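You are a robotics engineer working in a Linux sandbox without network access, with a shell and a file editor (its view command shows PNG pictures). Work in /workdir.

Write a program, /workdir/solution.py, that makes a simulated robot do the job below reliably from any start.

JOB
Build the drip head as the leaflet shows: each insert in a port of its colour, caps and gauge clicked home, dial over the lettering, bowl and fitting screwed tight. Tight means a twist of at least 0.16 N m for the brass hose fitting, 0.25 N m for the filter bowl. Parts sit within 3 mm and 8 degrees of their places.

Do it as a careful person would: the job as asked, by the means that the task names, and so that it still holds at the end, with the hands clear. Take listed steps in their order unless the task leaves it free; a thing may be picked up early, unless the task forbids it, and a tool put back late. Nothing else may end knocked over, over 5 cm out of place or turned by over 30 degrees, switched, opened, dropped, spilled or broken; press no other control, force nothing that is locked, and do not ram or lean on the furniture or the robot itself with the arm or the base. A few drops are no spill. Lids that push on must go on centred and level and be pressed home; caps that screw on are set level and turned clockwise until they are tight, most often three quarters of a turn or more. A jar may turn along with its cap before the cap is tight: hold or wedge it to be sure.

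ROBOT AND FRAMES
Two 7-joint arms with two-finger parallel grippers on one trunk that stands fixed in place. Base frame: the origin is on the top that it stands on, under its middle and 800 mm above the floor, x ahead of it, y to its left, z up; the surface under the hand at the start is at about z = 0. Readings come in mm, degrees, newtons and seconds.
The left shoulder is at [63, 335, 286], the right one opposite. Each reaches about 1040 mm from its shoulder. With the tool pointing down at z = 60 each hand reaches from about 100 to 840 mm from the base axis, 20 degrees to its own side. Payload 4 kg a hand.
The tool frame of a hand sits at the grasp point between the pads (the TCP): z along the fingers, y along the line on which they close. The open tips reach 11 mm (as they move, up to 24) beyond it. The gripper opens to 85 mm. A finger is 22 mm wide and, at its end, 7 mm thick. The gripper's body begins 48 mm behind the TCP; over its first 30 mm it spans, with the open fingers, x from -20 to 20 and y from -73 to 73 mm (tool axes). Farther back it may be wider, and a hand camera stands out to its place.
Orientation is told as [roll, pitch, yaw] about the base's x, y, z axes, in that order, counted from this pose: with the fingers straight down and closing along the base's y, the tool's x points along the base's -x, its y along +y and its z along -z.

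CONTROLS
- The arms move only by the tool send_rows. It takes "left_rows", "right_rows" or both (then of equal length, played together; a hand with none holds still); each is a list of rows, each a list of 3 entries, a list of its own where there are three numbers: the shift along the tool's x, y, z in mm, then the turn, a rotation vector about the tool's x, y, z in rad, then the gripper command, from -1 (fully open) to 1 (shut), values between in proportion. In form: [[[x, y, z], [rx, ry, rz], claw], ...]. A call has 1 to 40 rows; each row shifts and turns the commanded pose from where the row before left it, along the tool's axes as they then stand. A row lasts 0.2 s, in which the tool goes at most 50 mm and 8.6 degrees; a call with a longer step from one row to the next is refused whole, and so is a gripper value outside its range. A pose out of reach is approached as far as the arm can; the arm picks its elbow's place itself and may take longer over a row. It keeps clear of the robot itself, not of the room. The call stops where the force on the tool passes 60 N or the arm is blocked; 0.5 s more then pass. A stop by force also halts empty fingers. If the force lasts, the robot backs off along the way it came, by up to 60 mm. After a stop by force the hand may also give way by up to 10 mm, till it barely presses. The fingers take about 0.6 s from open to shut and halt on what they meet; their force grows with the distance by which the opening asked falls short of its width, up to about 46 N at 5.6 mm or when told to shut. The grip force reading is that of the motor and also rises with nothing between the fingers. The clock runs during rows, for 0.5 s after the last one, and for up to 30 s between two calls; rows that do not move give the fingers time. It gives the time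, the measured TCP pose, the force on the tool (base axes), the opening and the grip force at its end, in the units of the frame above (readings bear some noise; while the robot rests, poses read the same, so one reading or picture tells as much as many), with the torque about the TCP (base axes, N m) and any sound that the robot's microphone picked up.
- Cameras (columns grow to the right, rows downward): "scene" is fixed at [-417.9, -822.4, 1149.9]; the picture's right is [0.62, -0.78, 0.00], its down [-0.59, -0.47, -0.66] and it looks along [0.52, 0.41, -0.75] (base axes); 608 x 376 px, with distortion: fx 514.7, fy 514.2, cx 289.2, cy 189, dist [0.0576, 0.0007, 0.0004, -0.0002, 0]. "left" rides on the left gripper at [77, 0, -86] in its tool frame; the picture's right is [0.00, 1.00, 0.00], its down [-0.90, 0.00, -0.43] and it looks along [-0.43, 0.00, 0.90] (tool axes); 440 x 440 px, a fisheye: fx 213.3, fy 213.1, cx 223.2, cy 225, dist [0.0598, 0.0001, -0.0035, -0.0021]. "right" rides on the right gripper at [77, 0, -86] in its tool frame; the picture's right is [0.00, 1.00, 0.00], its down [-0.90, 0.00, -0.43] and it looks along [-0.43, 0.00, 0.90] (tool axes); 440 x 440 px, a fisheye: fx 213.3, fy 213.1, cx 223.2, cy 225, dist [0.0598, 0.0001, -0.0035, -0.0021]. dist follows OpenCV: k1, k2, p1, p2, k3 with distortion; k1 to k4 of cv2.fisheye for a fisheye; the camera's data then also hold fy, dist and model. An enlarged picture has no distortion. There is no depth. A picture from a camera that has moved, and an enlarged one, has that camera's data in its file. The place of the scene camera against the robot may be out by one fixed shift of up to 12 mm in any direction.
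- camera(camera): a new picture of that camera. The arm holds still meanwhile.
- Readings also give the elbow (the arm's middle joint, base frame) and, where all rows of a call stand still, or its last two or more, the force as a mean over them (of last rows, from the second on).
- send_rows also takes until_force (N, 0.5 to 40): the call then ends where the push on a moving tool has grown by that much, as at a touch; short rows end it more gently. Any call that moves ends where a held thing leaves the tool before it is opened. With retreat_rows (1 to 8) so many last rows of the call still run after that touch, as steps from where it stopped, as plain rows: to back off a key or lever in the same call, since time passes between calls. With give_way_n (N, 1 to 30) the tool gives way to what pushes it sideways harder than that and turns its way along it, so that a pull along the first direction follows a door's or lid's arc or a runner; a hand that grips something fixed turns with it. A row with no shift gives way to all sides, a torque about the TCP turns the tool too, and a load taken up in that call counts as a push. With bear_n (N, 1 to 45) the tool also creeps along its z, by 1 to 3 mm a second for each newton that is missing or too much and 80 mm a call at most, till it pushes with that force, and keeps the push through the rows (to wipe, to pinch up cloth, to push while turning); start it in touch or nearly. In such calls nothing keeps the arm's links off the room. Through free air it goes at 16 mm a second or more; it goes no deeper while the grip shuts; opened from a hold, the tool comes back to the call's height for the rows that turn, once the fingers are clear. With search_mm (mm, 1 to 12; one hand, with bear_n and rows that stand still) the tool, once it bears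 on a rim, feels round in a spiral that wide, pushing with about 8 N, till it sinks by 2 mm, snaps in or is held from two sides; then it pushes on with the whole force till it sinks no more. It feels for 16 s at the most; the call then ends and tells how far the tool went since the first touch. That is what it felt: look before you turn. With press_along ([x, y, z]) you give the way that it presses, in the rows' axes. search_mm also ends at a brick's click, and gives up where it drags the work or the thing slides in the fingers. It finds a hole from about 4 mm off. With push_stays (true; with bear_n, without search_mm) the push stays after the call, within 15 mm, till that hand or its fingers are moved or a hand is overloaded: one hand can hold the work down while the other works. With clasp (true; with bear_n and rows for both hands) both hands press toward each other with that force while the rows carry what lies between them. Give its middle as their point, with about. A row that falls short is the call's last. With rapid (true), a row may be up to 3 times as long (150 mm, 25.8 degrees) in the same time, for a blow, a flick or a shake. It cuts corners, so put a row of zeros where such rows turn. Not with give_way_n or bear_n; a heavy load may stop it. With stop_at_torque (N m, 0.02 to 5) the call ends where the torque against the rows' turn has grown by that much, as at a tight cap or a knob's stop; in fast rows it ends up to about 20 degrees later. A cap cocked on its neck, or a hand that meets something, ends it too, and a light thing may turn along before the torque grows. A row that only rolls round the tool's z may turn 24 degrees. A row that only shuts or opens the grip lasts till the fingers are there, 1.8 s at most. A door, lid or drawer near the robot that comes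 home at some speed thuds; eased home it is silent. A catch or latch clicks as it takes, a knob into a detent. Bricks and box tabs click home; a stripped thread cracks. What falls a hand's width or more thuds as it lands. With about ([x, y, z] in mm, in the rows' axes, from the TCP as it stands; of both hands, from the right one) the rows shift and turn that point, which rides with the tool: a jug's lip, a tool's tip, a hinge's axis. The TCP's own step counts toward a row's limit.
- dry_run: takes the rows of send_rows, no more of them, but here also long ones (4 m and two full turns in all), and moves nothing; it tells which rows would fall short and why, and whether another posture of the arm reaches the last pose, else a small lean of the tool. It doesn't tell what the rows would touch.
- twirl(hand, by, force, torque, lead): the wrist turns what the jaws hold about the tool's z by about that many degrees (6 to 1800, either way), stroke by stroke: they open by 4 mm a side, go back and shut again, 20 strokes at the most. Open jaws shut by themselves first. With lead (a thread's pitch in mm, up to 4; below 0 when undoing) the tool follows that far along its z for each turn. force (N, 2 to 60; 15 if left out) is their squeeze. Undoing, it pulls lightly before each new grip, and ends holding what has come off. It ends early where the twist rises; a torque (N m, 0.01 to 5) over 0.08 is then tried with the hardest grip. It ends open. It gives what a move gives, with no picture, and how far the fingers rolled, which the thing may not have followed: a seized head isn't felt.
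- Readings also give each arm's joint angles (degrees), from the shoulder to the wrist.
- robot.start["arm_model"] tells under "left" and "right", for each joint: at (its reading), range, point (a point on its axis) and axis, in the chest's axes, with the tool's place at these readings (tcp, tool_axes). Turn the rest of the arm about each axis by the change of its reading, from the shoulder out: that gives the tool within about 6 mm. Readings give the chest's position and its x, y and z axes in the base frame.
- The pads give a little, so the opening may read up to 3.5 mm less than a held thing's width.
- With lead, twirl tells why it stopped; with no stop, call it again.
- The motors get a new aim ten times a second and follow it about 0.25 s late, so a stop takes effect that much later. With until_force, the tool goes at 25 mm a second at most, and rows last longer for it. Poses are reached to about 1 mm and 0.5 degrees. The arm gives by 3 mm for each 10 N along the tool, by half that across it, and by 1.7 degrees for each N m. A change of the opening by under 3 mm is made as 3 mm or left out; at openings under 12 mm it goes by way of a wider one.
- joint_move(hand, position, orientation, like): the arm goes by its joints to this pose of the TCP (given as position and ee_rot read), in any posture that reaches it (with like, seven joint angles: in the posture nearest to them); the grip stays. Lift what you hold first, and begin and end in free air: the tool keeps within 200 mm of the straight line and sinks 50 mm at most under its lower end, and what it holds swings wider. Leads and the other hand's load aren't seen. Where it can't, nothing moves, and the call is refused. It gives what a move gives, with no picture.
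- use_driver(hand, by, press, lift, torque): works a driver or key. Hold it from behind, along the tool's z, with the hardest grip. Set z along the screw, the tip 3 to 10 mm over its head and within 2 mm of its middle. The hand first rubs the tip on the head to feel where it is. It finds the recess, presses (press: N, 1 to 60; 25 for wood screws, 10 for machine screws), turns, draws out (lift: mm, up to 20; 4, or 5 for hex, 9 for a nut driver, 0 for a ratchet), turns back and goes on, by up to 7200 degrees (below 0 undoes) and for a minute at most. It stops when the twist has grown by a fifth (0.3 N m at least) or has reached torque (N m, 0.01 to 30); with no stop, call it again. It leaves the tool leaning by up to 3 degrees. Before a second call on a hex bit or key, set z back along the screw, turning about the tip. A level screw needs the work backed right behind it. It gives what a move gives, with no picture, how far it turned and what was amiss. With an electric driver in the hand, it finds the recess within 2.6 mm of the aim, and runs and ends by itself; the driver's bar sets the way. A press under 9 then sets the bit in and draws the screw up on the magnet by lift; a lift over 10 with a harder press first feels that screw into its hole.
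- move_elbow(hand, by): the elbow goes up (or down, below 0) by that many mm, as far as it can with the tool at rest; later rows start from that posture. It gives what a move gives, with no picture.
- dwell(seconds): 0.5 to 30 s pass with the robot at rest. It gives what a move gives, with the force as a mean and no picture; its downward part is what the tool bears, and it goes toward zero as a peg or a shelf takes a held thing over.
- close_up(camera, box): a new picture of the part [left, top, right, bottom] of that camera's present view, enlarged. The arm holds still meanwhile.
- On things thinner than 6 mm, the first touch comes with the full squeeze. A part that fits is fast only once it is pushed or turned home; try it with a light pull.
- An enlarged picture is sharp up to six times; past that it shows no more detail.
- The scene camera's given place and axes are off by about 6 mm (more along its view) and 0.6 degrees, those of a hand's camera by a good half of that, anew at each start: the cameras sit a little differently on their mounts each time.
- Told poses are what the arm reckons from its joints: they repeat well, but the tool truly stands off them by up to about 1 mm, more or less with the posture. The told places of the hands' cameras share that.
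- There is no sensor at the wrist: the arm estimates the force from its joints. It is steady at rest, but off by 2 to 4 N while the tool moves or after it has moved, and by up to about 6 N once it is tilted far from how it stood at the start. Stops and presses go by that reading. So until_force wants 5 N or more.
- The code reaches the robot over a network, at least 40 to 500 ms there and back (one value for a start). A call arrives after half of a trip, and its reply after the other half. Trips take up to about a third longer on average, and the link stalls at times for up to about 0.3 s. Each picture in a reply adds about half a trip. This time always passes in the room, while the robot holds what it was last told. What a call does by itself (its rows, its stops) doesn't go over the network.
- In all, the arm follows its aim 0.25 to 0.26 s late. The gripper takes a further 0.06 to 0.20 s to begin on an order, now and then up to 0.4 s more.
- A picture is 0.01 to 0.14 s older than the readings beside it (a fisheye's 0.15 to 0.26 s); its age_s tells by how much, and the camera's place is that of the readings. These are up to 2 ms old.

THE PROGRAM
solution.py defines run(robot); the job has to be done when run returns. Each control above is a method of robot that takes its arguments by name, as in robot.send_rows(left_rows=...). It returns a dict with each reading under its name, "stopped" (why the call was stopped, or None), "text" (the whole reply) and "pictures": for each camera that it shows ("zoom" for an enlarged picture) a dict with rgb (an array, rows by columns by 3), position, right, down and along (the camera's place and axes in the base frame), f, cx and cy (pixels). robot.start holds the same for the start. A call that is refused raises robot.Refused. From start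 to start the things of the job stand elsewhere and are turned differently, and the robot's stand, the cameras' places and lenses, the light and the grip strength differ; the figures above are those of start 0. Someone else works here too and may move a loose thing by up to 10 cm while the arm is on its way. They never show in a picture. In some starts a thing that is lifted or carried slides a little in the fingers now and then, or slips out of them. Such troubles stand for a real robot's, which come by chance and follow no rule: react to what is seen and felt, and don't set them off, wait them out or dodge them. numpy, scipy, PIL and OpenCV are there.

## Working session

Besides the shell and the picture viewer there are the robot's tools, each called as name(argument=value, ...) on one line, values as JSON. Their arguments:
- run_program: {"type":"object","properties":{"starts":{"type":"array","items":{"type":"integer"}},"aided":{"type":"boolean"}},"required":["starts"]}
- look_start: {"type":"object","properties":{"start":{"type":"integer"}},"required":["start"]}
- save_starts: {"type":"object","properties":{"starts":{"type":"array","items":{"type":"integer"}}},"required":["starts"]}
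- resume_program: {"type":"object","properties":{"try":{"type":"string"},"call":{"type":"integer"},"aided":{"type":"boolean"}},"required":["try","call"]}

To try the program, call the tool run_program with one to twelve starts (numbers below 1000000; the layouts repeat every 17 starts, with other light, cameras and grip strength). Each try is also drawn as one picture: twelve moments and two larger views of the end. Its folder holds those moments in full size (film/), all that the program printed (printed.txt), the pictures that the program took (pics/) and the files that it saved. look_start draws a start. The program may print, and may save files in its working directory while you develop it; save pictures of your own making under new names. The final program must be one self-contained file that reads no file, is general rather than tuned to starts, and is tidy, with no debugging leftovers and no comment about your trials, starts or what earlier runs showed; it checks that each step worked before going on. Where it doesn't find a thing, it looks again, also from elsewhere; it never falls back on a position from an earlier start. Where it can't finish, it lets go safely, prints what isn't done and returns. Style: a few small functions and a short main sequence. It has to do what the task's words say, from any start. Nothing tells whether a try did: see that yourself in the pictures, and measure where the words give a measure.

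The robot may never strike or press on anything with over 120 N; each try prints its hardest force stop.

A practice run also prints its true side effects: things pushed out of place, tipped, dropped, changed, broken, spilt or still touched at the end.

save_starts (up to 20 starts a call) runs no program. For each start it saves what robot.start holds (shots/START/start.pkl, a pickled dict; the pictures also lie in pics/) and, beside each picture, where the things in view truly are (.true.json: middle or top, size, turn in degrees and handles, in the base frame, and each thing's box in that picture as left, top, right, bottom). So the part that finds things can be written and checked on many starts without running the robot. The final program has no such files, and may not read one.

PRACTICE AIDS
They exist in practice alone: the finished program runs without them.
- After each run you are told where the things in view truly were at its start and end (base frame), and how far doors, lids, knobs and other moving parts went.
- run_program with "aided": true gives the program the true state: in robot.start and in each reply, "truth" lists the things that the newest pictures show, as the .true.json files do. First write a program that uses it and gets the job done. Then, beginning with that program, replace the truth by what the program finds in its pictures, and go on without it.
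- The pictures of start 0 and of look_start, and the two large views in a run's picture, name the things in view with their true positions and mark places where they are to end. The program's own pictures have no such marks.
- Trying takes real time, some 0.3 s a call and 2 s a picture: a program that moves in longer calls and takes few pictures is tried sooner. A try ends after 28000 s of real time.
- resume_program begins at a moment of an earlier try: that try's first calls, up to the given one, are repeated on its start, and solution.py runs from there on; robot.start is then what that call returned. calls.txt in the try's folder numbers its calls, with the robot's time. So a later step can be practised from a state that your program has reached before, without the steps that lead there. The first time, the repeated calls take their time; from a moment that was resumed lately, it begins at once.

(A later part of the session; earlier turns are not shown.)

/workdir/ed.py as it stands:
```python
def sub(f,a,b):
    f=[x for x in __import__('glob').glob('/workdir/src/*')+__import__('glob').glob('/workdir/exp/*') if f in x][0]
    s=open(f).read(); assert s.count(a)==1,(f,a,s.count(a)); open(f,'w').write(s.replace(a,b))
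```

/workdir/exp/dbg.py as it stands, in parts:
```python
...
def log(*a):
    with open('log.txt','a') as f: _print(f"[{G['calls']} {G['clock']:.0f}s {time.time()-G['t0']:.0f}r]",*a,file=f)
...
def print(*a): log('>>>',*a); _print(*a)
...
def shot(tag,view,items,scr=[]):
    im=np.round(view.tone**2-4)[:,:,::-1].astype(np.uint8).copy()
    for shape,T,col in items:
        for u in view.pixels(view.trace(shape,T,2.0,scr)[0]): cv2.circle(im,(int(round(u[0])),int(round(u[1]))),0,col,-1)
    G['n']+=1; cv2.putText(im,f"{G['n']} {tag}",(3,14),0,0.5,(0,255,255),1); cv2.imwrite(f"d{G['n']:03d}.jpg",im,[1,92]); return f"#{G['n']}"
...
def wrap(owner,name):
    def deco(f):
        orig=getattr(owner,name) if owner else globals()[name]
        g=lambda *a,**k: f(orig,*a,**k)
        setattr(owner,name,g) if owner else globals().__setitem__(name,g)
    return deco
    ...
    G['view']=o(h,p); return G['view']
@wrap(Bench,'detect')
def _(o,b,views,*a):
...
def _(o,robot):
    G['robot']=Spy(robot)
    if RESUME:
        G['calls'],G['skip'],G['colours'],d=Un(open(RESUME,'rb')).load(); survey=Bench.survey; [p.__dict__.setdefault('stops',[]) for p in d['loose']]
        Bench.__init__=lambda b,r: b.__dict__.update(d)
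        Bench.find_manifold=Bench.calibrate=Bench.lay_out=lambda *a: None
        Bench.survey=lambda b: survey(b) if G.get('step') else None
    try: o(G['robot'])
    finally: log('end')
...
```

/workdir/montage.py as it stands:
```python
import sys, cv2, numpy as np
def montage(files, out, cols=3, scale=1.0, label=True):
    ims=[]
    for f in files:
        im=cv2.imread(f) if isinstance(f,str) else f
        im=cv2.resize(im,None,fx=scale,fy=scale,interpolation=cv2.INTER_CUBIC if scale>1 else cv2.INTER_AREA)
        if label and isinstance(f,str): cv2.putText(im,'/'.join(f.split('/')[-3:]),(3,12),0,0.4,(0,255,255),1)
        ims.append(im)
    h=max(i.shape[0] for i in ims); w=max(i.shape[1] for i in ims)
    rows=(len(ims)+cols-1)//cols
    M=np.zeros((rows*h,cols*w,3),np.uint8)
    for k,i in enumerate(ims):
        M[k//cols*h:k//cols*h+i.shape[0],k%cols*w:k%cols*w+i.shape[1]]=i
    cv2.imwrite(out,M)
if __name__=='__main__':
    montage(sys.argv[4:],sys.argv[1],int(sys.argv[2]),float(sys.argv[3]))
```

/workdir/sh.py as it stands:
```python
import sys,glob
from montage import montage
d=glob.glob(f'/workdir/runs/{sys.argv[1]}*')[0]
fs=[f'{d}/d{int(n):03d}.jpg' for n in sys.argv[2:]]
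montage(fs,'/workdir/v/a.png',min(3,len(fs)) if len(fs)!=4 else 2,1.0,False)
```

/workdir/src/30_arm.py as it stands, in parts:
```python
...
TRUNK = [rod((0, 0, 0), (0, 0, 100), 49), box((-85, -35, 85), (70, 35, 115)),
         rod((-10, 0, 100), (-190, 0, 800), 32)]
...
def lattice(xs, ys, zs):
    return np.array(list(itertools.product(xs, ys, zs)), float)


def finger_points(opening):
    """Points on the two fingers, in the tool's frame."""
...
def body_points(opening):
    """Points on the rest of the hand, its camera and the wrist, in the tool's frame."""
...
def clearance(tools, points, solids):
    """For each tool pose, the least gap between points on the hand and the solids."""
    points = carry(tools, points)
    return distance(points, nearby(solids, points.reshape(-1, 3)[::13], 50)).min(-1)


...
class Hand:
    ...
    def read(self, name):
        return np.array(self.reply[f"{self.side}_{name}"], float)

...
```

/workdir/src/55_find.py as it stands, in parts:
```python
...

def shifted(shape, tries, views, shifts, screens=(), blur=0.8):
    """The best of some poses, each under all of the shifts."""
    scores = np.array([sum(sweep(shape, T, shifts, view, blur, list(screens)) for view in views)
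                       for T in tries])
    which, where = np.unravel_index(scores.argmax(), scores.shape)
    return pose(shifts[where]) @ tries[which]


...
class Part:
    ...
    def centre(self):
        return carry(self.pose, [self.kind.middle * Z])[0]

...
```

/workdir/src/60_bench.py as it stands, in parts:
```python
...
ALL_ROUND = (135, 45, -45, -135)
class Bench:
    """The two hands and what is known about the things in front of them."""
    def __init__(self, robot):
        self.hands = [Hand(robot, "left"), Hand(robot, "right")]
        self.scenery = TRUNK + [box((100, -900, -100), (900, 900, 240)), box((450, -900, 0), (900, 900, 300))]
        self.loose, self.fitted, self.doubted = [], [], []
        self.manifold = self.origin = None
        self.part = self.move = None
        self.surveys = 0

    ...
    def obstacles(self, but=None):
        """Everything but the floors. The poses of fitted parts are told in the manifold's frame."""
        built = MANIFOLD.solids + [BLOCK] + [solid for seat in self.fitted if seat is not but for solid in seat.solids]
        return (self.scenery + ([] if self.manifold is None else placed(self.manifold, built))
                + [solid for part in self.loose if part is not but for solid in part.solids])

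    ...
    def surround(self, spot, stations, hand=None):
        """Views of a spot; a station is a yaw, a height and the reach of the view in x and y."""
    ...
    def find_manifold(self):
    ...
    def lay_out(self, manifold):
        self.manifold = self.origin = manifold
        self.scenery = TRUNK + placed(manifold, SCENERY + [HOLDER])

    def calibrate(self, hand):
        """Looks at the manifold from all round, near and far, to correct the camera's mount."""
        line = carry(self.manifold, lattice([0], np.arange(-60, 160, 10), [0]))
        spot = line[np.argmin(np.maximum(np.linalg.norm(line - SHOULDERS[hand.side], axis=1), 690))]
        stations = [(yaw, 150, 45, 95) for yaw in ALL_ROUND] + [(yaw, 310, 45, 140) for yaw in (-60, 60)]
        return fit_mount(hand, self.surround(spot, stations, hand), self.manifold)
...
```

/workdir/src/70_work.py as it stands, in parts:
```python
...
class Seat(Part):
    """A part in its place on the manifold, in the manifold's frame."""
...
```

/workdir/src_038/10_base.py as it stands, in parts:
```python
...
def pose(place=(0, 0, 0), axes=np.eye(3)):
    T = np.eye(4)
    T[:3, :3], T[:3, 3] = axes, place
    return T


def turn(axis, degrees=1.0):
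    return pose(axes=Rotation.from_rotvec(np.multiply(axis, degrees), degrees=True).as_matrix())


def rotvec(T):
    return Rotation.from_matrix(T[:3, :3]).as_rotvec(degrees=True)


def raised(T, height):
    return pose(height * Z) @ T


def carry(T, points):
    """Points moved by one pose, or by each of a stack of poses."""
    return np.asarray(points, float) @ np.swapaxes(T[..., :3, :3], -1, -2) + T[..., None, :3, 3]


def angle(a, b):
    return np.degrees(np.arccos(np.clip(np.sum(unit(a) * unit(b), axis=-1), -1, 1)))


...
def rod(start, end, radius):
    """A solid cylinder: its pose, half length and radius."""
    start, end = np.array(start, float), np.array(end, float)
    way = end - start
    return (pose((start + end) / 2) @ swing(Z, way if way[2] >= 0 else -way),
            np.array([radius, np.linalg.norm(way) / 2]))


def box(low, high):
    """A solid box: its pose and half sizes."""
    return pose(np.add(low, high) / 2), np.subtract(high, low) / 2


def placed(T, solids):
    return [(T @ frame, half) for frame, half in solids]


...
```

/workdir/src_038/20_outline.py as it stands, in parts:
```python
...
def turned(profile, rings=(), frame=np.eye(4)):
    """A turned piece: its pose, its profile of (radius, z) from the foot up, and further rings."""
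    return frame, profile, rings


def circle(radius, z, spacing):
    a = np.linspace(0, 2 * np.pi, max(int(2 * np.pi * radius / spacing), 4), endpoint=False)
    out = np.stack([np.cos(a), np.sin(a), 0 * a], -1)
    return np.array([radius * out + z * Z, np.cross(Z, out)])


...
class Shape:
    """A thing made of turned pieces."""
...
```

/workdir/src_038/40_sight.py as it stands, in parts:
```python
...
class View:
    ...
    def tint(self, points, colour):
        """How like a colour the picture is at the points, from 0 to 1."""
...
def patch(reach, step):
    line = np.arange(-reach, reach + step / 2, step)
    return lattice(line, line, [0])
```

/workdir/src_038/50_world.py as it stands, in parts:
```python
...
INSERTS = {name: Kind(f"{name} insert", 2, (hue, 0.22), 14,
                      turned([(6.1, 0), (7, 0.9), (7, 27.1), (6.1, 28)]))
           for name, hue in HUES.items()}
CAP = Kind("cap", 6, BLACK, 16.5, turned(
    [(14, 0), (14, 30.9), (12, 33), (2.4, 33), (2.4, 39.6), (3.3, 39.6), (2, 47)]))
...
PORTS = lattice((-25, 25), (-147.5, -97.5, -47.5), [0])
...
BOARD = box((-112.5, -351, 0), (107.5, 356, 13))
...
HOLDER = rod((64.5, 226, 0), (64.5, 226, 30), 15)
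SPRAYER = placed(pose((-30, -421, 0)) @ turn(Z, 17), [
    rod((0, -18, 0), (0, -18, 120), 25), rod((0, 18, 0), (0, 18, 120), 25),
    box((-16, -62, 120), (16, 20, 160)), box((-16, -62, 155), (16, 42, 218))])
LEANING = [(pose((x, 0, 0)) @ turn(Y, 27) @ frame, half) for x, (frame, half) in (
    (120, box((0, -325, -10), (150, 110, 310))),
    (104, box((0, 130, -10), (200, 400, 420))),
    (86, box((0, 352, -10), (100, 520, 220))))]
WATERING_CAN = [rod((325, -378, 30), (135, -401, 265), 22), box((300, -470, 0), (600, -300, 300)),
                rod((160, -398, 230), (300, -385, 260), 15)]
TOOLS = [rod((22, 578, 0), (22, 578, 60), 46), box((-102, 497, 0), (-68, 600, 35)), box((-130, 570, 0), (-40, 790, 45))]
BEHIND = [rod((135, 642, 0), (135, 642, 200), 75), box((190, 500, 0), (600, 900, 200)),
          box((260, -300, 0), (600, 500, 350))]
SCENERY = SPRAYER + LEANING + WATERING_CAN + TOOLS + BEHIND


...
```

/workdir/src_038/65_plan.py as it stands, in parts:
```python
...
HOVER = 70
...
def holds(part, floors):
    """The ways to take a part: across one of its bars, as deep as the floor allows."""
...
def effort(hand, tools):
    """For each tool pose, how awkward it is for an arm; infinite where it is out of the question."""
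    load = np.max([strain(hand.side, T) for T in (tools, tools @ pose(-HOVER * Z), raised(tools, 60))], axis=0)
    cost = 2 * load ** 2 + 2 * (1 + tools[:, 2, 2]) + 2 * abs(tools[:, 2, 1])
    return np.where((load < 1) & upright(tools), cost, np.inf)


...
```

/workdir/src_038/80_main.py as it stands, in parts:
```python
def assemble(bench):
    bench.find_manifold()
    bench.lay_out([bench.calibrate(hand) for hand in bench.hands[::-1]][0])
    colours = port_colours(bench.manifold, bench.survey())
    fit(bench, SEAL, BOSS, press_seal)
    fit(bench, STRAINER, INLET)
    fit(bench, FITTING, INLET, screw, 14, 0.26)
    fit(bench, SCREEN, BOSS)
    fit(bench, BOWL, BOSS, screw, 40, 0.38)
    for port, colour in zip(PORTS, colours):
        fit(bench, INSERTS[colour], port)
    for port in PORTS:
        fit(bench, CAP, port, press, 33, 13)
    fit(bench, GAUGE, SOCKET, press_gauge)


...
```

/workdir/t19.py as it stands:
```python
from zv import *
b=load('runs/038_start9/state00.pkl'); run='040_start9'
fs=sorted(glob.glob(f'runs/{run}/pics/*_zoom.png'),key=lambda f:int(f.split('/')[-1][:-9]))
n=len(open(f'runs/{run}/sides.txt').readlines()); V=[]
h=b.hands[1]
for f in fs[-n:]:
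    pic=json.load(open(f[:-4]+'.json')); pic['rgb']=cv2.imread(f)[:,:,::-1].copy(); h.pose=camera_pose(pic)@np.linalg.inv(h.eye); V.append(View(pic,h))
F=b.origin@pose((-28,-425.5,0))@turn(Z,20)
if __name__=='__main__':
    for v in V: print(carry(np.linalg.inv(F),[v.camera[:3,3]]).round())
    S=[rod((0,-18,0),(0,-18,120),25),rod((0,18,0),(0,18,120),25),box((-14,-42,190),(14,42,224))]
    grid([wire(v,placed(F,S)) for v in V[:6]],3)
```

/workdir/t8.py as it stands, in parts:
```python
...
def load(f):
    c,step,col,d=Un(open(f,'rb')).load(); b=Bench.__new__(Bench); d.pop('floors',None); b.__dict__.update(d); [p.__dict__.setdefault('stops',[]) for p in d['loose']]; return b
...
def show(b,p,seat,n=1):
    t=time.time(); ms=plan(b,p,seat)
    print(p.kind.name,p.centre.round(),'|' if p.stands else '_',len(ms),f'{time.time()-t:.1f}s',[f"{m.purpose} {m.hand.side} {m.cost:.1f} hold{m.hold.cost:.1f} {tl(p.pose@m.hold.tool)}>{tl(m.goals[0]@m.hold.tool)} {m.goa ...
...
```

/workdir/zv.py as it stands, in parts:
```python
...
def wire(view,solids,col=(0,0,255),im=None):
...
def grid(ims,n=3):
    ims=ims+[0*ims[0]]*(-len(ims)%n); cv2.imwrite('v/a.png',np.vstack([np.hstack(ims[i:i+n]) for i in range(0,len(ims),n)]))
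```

View /workdir/v/a.png

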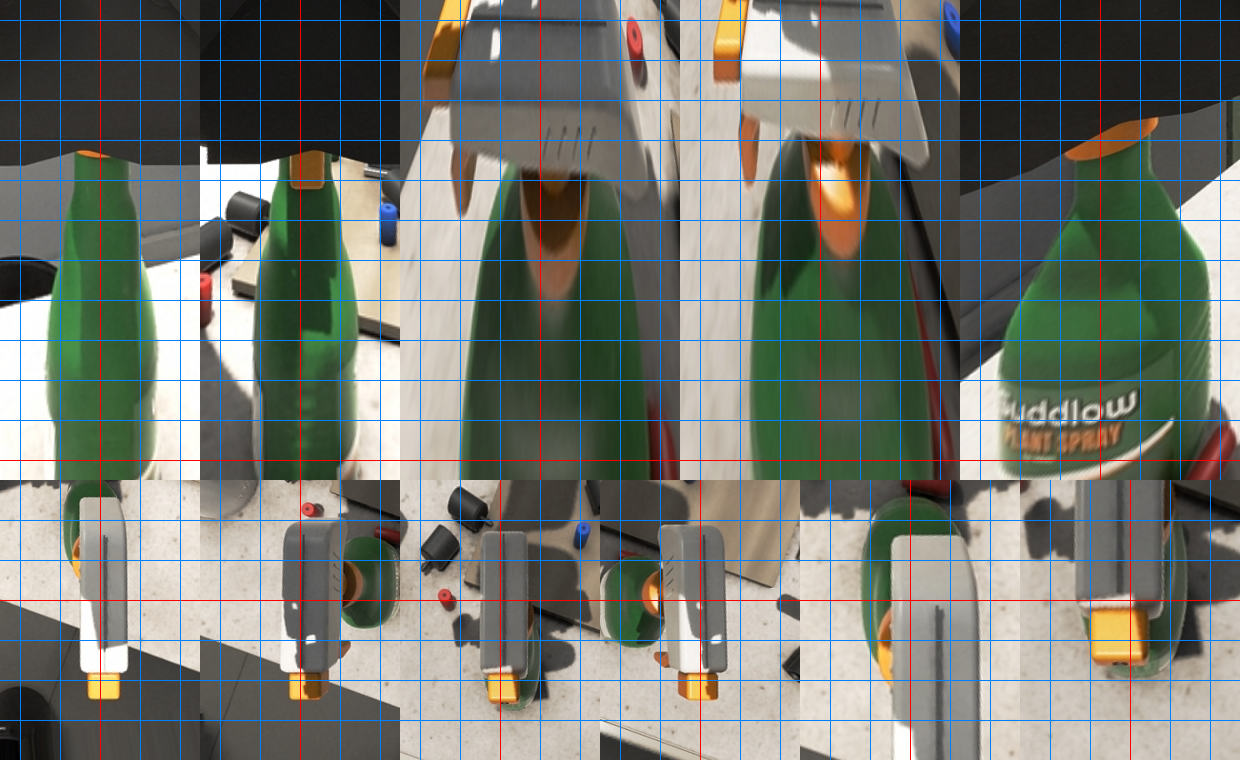

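```bash
cd /workdir; cat > t21.py <<'E'
import pickle,numpy as np,cv2
SY={0:145,1:245,2:-55,3:145,4:145,5:45,6:-55,7:345,8:45,9:345,10:-55,11:295,12:45,13:145,14:195,15:45,16:-55}
ims=[]
for s in range(17):
    p=pickle.load(open(f'shots/{s}/start.pkl','rb'))['pictures']['scene']
    R=np.array([p['right'],p['down'],p['along']]); k=0.29
    y,x=np.meshgrid(np.arange(850,-650,-1/k)+SY[s]-304.5,np.arange(480,-250,-1/k)+298)
    P=(np.stack([x,y,0*x+10],-1)-p['position'])@R.T; u=P[...,:2]/P[...,2:]; u*=1+p['dist'][0]*(u**2).sum(-1,keepdims=True)
    im=cv2.remap(np.uint8(p['rgb'])[:,:,::-1].copy(),np.float32(u[...,0]*p['f']+p['cx']),np.float32(u[...,1]*p['f']+p['cy']),cv2.INTER_CUBIC)
    for X,Y in ((-28,-420),(22,578),(-85,600),(135,642)):
        cv2.circle(im,(int((850-Y)*k),int((480-X)*k)),4,(0,0,255),1)
    cv2.putText(im,str(s),(3,14),0,0.5,(0,255,255),1); ims.append(im)
ims+=[0*ims[0]]
cv2.imwrite('v/a.png',np.vstack([np.hstack(ims[i:i+3]) for i in range(0,18,3)]))
E
python3 t21.py
```

```text
(no output)
```

View /workdir/v/a.png

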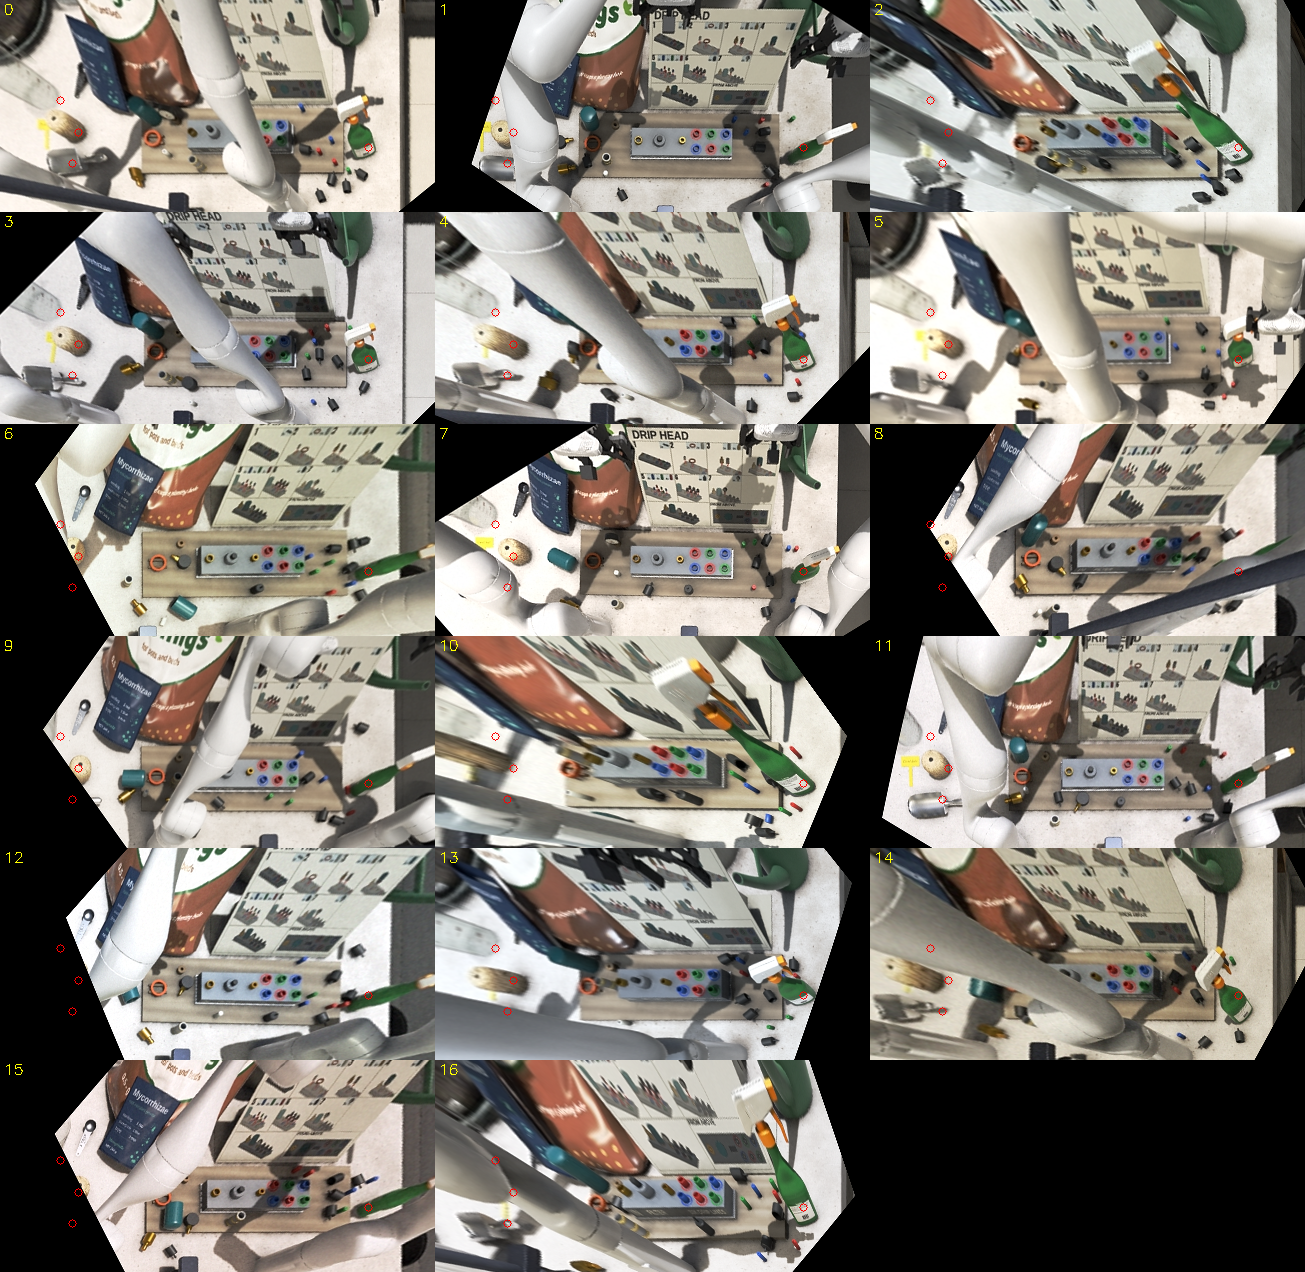

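```bash
cd /workdir; python3 - <<'E'
from ed import sub
s=open('src/50_world.py').read(); a=s.index('SPRAYER = '); z=s.index('LEANING = ')
s=s[:a]+s[z:]
s=s.replace('''SCENERY = SPRAYER + LEANING + WATERING_CAN + TOOLS + BEHIND
''','''SCENERY = LEANING + WATERING_CAN + TOOLS + BEHIND

# The spray bottle beyond the end of the board; in its own frame the nozzle points along -y.
SPRAYER = [rod((0, -17, 0), (0, -17, 105), 26), rod((0, 17, 0), (0, 17, 105), 26),
           rod((0, 0, 0), (0, 0, 135), 26), rod((0, 0, 0), (0, 0, 190), 18),
           box((-14, -59, 185), (14, 41, 224)), box((-9, -47, 145), (9, -28, 190))]
''')
open('src/50_world.py','w').write(s)
sub('55_','''def shifted(shape''','''def find_sprayer(views, place):
    """The solids of the spray bottle near a place, found by its green body and its orange nozzle."""
    green, orange, oval = (127, 0.25), (35, 0.3), circle(1, 0, 0.4)[0]
    marks = [(oval * (22, 38, 0) + 65 * Z, green, 2), (oval * (30, 48, 0) + 65 * Z, green, -1),
             (lattice((-6, 0, 6), (-56, -46), [218]), orange, 1), (lattice((-6, 6), (-62, -40), [218]), orange, -0.5)]
    best = pose(place)
    for shifts, headings in ((patch(140, 7), range(0, 360, 15)), (patch(8, 1), range(-14, 15, 2))):
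        guesses = np.array([best @ pose(shift) for shift in shifts])
        guesses = np.concatenate([guesses @ turn(Z, heading) for heading in headings])
        scores = sum(weight * view.tint(carry(guesses, points), colour).mean(1)
                     for view in views for points, colour, weight in marks)
        best = guesses[np.argmax(scores)]
    return placed(best, SPRAYER) if np.max(scores) > 0.5 * len(views) else []


def shifted(shape''')
sub('60_','''        self.manifold = self.origin = manifold
        self.scenery = TRUNK + placed(manifold, SCENERY + [HOLDER])
''','''        self.manifold = self.origin = manifold
        self.scenery = TRUNK + self.sprayer + placed(manifold, SCENERY + [HOLDER])

    def find_sprayer(self):
        place = carry(self.origin @ BOARD[0], [(0, -BOARD[1][1] - 70, 0)])[0] * (1, 1, 0)
        self.sprayer = find_sprayer(self.surround(place, [(yaw, 330, 130, 130) for yaw in ALL_ROUND]), place)
        self.scenery = self.sprayer + self.scenery
''')
sub('60_','''        self.loose, self.fitted, self.doubted = [], [], []''','''        self.loose, self.fitted, self.doubted, self.sprayer = [], [], [], []''')
sub('80_','''    bench.find_manifold()
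''','''    bench.find_manifold()
    bench.find_sprayer()
''')
sub('dbg.py','Bench.find_manifold=Bench.calibrate','Bench.find_manifold=Bench.find_sprayer=Bench.calibrate')
sub('dbg.py','''@wrap(Bench,'detect')''','''@wrap(None,'find_sprayer')
def _(o,views,place):
    r=o(views,place); F=r and r[3][0]
    log('sprayer',len(views),r and (F[:3,3]-place,rotvec(F)[2]),*[shot('sprayer',v,[(Shape(*[turned([(26,0),(26,105)],frame=pose((0,y,0))) for y in (-17,17)],turned([(8,44),(8,58)],frame=pose(212*Z)@turn(X,90))),F@pose(-95*Z),(0,0,255))] if r else []) for v in views[:2]]); return r
@wrap(Bench,'detect')''')
E
cat > t22.py <<'E'
from t19 import *
import time
place=carry(b.origin@BOARD[0],[(0,-BOARD[1][1]-70,0)])[0]*(1,1,0)
for W in (V[4:8],V[4:7],V[5:8],V[4:6]):
    t=time.time(); S=find_sprayer(W,place); T=np.linalg.inv(b.origin)@S[3][0]; print(time.time()-t,T[:2,3],rotvec(T)[2])
S=find_sprayer(V[4:8],place)
grid([wire(v,S) for v in V[:8:2]+V[5:8:2]],3)
E
python3 t22.py
```

```text
1.1918971538543701 [ -28.13565495 -418.4455158 ] 17.343903416866432
0.8488073348999023 [ -30.06436483 -418.97473995] 21.343903416866436
0.8596124649047852 [ -29.58492182 -418.89458229] 22.343903416866425
0.5721967220306396 [ -30.06436483 -418.97473995] 21.343903416866436
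```

View /workdir/v/a.png

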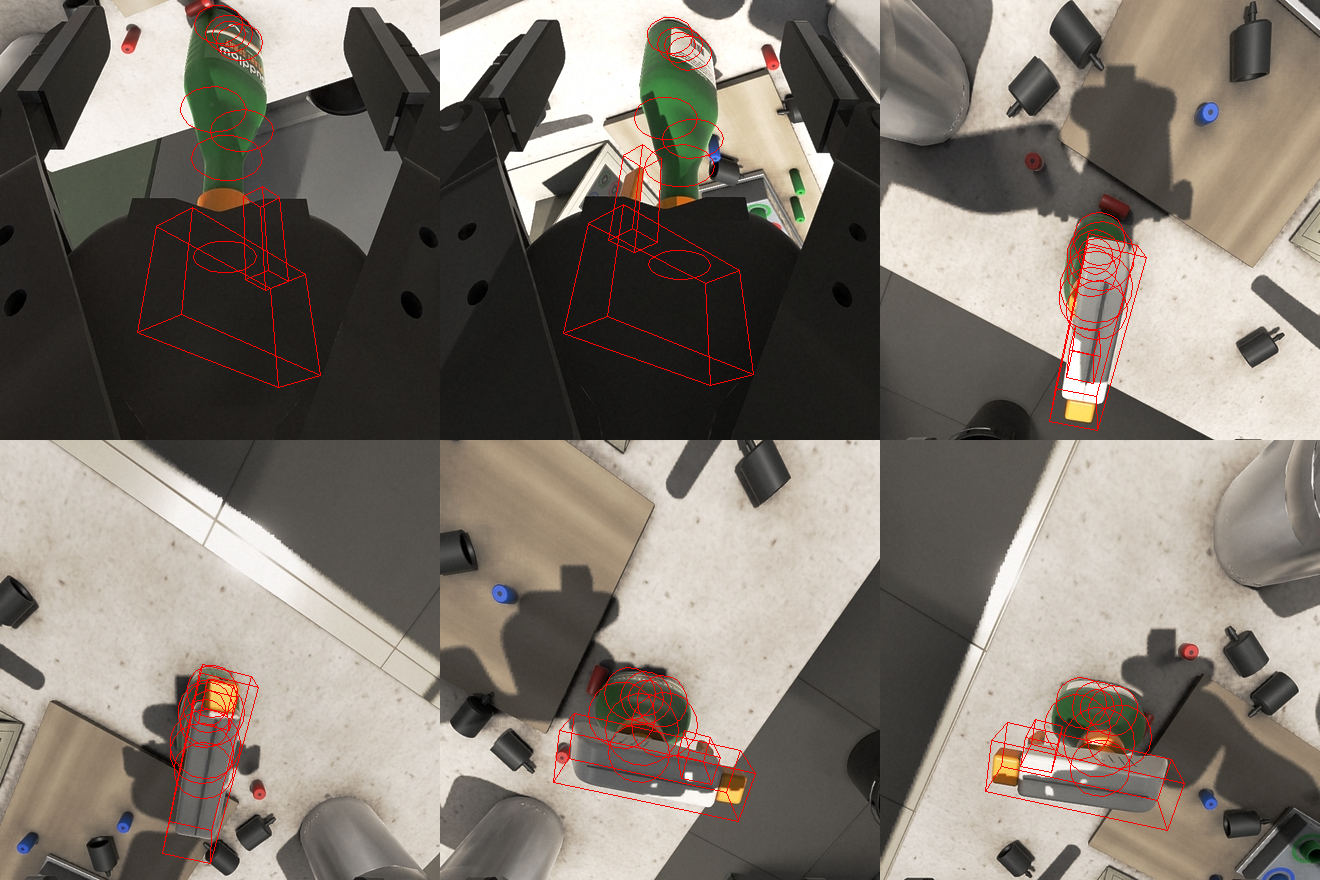

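```bash
cd /workdir; for r in 038_start12 038_start16 038_start14 038_start4 038_start15; do echo == $r; grep -a "FAILED" runs/$r/log.txt | cut -c1-100 | head -4;  grep -a -B3 "noway" runs/$r/log.txt | grep -a "found\|noway" | cut -c1-190 | sed -E 's/ [0-9]+s [0-9]+r\]/]/; s/  +/ /g' | head -4; ls runs/$r/state*.pkl | tail -1; done; grep -a "STILL MISSING gauge" runs/038_start4/log.txt runs/038_start15/log.txt | cut -c1-200 | head -3
```

```text
== 038_start12
[1002 1996s 3027r] >>> FAILED the red insert could not be fitted
[628] found red insert [ 240.9 -628.4 5.4] _ 0.73 err [-0.1 -0.4 -1.6] tilt 90
[628] noway 0 0 right hand would fall short: row 4, 5, 6, 7, 8, 9, 10, 11, 12 (row 4: joint 7 at its end (1 is at the shoulder); short by 44.0 mm and 9.0 degrees; another postu
[663] found red insert [ 240.5 -628.8 7. ] _ 0.52 err [-0.5 -0.8 -0. ] tilt 90
[663] noway 0 0 right hand would fall short: row 4, 5, 6, 7, 8, 9, 10, 11, 12 (row 4: joint 7 at its end (1 is at the shoulder); short by 44.0 mm and 9.0 degrees; another postu
runs/038_start12/state18.pkl
== 038_start16
[1356 2797s 3993r] >>> FAILED the red insert could not be fitted
[904] found red insert [ 306.5 -754. 7. ] _ 0.88 err [-0.5 -0. -0. ] tilt 90
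[904] noway 0 0 right hand would fall short: row 8, 9, 10, 11, 12, 13 (row 8: joint 1, 7 at its end (1 is at the shoulder); short by 30.0 mm and 46.0 degrees; another posture o
[942] found red insert [ 307. -754.1 7. ] _ 0.66 err [-0. -0.1 -0. ] tilt 90
[942] noway 0 0 right hand would fall short: row 8, 9, 10, 11, 12, 13 (row 8: joint 1, 7 at its end (1 is at the shoulder); short by 30.0 mm and 46.0 degrees; another posture o
runs/038_start16/state18.pkl
== 038_start14
[1918 3984s 5589r] >>> FAILED the green insert could not be fitted
[3703 7977s 9765r] >>> FAILED the cap could not be fitted
[556] noway 21 88 right hand would fall short: row 9, 10, 11, 12, 13, 14 (row 9: joint 6, 7 at its end (1 is at the shoulder); short by 31.0 mm and 19.0 degrees; no clear postu
[1356] found cap [ 323. -332.1 27. ] _ 0.56 err [ 0.7 -1.2 -0. ] tilt 90
[1356] found cap [ -27.2 -347. 14. ] _ 0.49 err [-125.3 73. 0. ] tilt 90
[1360] noway 21 0 right hand would fall short: row 9, 10, 11, 12, 13, 14 (row 9: joint 6, 7 at its end (1 is at the shoulder); short by 31.0 mm and 19.0 degrees; no clear postu
runs/038_start14/state18.pkl
== 038_start4
[2459 4678s 6315r] >>> FAILED the gauge could not be fitted
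runs/038_start4/state17.pkl
== 038_start15
[2214 4417s 5692r] >>> FAILED the gauge could not be fitted
[2004] found gauge [ 221.2 -628.7 10. ] _ 0.30 
[2004] noway 0 0 left hand would fall short: row 7, 8, 9, 10, 11, 12, 13, 14 (row 7: joint 6, 7 at its end (1 is at the shoulder); short by 5.0 mm and 22.0 degrees; another pos
runs/038_start15/state17.pkl
runs/038_start4/log.txt:[1404 2821s 4263r]   STILL MISSING gauge near [58.1  8.5 11.6] []
runs/038_start4/log.txt:[1635 3324s 4823r]   STILL MISSING gauge near [ 239.3 -148.6  138.8] []
runs/038_start4/log.txt:[1730 3484s 5006r]   STILL MISSING gauge near [  85.8 -194.9   10. ] []
```

```bash
cd /workdir; cat > t23.py <<'E'
from t8 import *
def renew(b,nominal=(-29,-418.5,20)):
    b.sprayer=placed(b.origin@pose((*nominal[:2],0))@turn(Z,nominal[2]),SPRAYER); b.lay_out.__func__(types.SimpleNamespace(sprayer=b.sprayer),b.origin)
    b.scenery=TRUNK+b.sprayer+placed(b.origin,SCENERY+[HOLDER]); b.doubted=[]
    for h in b.hands: h.failures=[]
    return b
def why(b,p):
    rows=[]
    H=list(holds(p,b.floors))
    for hold in H:
        T=(p.pose@hold.tool)[None]; op=hold.width+2*hold.room
        fingers=np.vstack([finger_points(hold.width),finger_points(op),finger_points(op)-35*Z]); body=np.vstack([body_points(op),body_points(op)[::2]-HOVER*Z])
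        O=b.obstacles(p)
        rows.append((clearance(T,fingers,O)[0],clearance(T,finger_points(op+3),b.floors)[0],clearance(T,body,O+b.floors)[0],clearance(raised(T,50),body[::2],O)[0],min(effort(h,T)[0] for h in b.hands),hold.width,hold.room,angle(T[0,:3,2],-Z)))
    return np.array(rows),H
if __name__=='__main__':
    np.set_printoptions(suppress=True,precision=1,linewidth=200)
    for run,st,k,c in (('038_start12','state18',INSERTS['red'],(241,-628)),('038_start16','state18',INSERTS['red'],(307,-754)),('038_start14','state18',CAP,(80,-389))):
        b=renew(load(f'runs/{run}/{st}.pkl'),*[(-95,-420,42)]*(k is CAP))
        if not b.loose: b=renew(load(f'runs/{run}/state12.pkl'),*[(-95,-420,42)]*(k is CAP))
        P=[p for p in b.loose if np.linalg.norm(p.centre[:2]-c)<15]
        print(run,[(p.kind.name,p.centre.round()) for p in b.loose])
        for p in P:
            print(p.kind.name,p.centre,p.pose[:3,2],carry(np.linalg.inv(b.sprayer[3][0]),[p.centre])); show(b,p,Seat(p.kind,PORTS[0]))
            R,H=why(b,p); ok=np.isfinite(R[:,4]); m=np.minimum(np.minimum(R[:,0]-1,R[:,1]-.2),np.minimum(R[:,2],R[:,3])-3); print(len(R),ok.sum()); print(R[np.argsort(-m-100*ok)[:4]]); print(R[np.argsort(-m)[:2]])
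E
python3 t23.py
```

```text
038_start12 [('red insert', array([ 242., -630.,    7.]))]
red insert [ 241.6 -629.6    7. ] [ 1.  0. -0.] [[-11.1  56.7 -88. ]]
red insert [ 242. -630.    7.] _ 0 1.1s []
1680 1176
[[ 0.4  1.  12.5 11.   1.6 28.   3.5 20. ]
 [ 0.4  0.6 12.5 11.   1.6 28.   7.  20. ]
 [ 0.4  1.  12.5 11.   1.6 28.   3.5 20. ]
 [ 0.4  0.6 12.5 11.   1.6 28.   7.  20. ]]
[[ 0.4  0.6 12.5 11.   1.6 28.   7.  20. ]
 [ 0.4  1.  12.5 11.   1.6 28.   3.5 20. ]]
038_start16 [('red insert', array([ 307., -754.,    7.]))]
red insert [ 306.9 -754.     7. ] [-0.9  0.4 -0. ] [[ 46.1   8.6 -88. ]]
red insert [ 307. -754.    7.] _ 0 0.8s []
2056 1740
[[-2.8  2.4  2.4  3.1  0.1 28.   3.5 20. ]
 [-2.8  2.4  2.4  3.1  0.1 28.   3.5 20. ]
 [-2.8  2.4  2.4  3.1  0.1 28.   3.5 20. ]
 [-2.8  2.4  2.4  3.1  0.1 28.   3.5 20. ]]
[[ 6.3  2.1 13.7 11.   inf 14.   7.  50. ]
 [ 8.   1.7 13.7 11.   inf 14.   3.5 50. ]]
038_start14 [('green insert', array([ 169., -620.,    7.])), ('cap', array([  76., -393.,   14.]))]
cap [  76. -393.   14.] [ 0.7  0.7 -0. ] [[ -2.9 185.6 -81. ]]
cap [  76. -393.   14.] _ 0 1.2s []
2864 1010
[[ -9.5   4.9 -17.   -8.6   1.6  47.    7.   40. ]
 [ -9.5   3.6 -17.   -8.6   1.6  47.    3.5  40. ]
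 [ -6.5   4.9 -17.   -7.    1.4  47.    7.   40. ]
 [ -6.5   3.6 -17.   -7.    1.4  47.    3.5  40. ]]
[[ 1.1  2.5 13.1 23.3  inf 28.   3.5 61. ]
 [-0.8  2.1 12.6 23.1  inf 28.   7.  61. ]]
```

```bash
cd /workdir; grep -an "#15[0-9]\|#17[0-9]\|#18[0-9]\|gauge" runs/038_start9/log.txt | cut -d: -f1 | sed -n '2p;$p'; sed -n '/DONE 17/,$p' runs/038_start9/log.txt | cut -c1-200 | sed -E 's/ [0-9]+s [0-9]+r\]/]/; s/  +/ /g' | awk 'NR<22 || (NR>44 && NR<70)'; python3 sh.py 038_start9 151 152 153 160 161 175
```

```text
108
429
[1216] DONE 17 cap
[1219] unwind left None
[1221] gauge [220.6 263.9 23. ] lay right cost 14.7 (#0, dry 0) t0y109 > t0y-90 w44 r7
[1222] inspect True n1 0.54 moved 1.8 #148
[1226] feel False went 46.6/45 side [-0.5 -0.1 -0. ] F [-1.5 -1.8 0.9]
[1231] held 0.36 slid [ 0. -0.2 -2.3] rot [0. 3.1 0.3] op 43.7 #149
[1235] feel True went 5.2/16 side [0. 0.4 0. ] F [-1.2 -1.3 1.4]
[1241] gauge [229.3 281.6 23. ] seat left cost 5.3 (#0, dry 0) t60uy75 > t30dy-179 w44 r7
[1242] inspect False n1 0.62 moved 4.7 #150
[1244] gauge [228.8 278.8 23. ] seat left cost 4.7 (#0, dry 0) t58uy76 > t30dy-179 w44 r7
[1245] inspect True n2 0.64 moved 2.7 #151
[1249] feel False went 43.8/45 side [ 0.2 0. -0.1] F [-0.9 -0.1 -0.3]
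[1255] held 0.57 slid [ 0. 0.1 -0.2] rot [ 0.1 0. -0.1] op 44.1 #152
[1255] refit True [81. 81.] by [0.4 0.6] at [296.2 41.1] yaw 1.14 #153
[1258] feel True went 5.4/24 side [ 0.2 -0.1 0. ] F [-1.4 1.2 2.2]
[1260] held 0.56 slid [0.1 0. 0.2] rot [ 0. 0.1 -0. ] op 44.1 #154
[1260] refit True [82. 82.] by [-0. 0.1] at [296.2 41.1] yaw 1.28 #155
[1262] feel True went 5.6/24 side [ 0. -0.2 0. ] F [-1.4 -0.1 1.8]
[1264] held 0.65 slid [-2.3 0.2 2.3] rot [-0.1 -0.3 0. ] op 44.1 #156
[1264] refit True [83. 82.] by [ 0.2 -0.2] at [296.4 40.9] yaw 1.36 #157
[1266] feel True went 7.0/24 side [-0.3 -0.3 0. ] F [-0.5 1.3 2.8]
[1312] feel True went 5.6/24 side [-0.3 0.3 0. ] F [-2.1 1.9 1.6]
[1314] held 0.63 slid [-0.1 0.1 0.4] rot [-0.1 0.1 -0. ] op 44.1 #174
[1314] refit True [78. 79.] by [0.3 0.3] at [296.4 41.2] yaw 1.40 #175
[1316] feel True went 6.7/24 side [0.6 0. 0. ] F [-1.7 1.7 2.1]
[1317] >>> Trying again: the gauge does not go into its seat.
[1322] feel True went 29.2/66 side [0.1 0.1 0. ] F [-1.4 -1. -0.9]
[1339] refit True [85. 91. 86. 82. 85. 91. 86. 83.] by [-0.2 -0.9] at [296.2 40.3] yaw 0.45 #176
[1339] seated False 4 [15.] #177
[1352] found gauge [228.5 279.3 23. ] _ 0.50 
[1356] gauge [228.5 279.3 23. ] seat left cost 8.2 (#0, dry 0) t60uy76 > t30dy-180 w44 r7
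[1357] inspect True n1 0.62 moved 3.1 #182
[1359] feel False went 46.2/45 side [ 0.3 -0. -0.1] F [-2.3 0.9 -0.5]
[1365] held 0.69 slid [-2.1 -0. 1.2] rot [-0. 0.6 -0. ] op 44.1 #183
[1365] refit True [84. 84.] by [0.3 0.6] at [296.5 41. ] yaw 0.87 #184
[1369] feel True went 4.8/24 side [-0.6 0.5 0. ] F [-1.4 0.8 1. ]
[1371] held 0.70 slid [-0.2 -0.3 -0.2] rot [0.1 0.8 0. ] op 44.1 #185
[1371] refit True [82. 82.] by [-0.3 0.1] at [296.3 41.1] yaw 1.19 #186
[1375] feel True went 5.2/24 side [-0.2 0.2 0. ] F [-1.6 1.3 1.8]
[1377] held 0.71 slid [-0.2 0.2 0.4] rot [-0.1 0.4 -0.1] op 44.1 #187
[1377] refit True [82. 82.] by [ 0. -0.1] at [296.3 41. ] yaw 1.36 #188
[1381] feel True went 20.1/24 side [-0.8 0. 0. ] F [-1.6 1.2 0.7]
[1384] seated True 1 [49.] #189
[1399] refit True [78. 82. 69. 75. 78. 82. 69. 75.] by [-0.2 -0.7] at [296.2 40.3] yaw 0.51 #190
[1402] unwind right None
[1405] refit True [72. 72.] by [-0. 0.] at [296.2 40.4] yaw 0.39 #191
```

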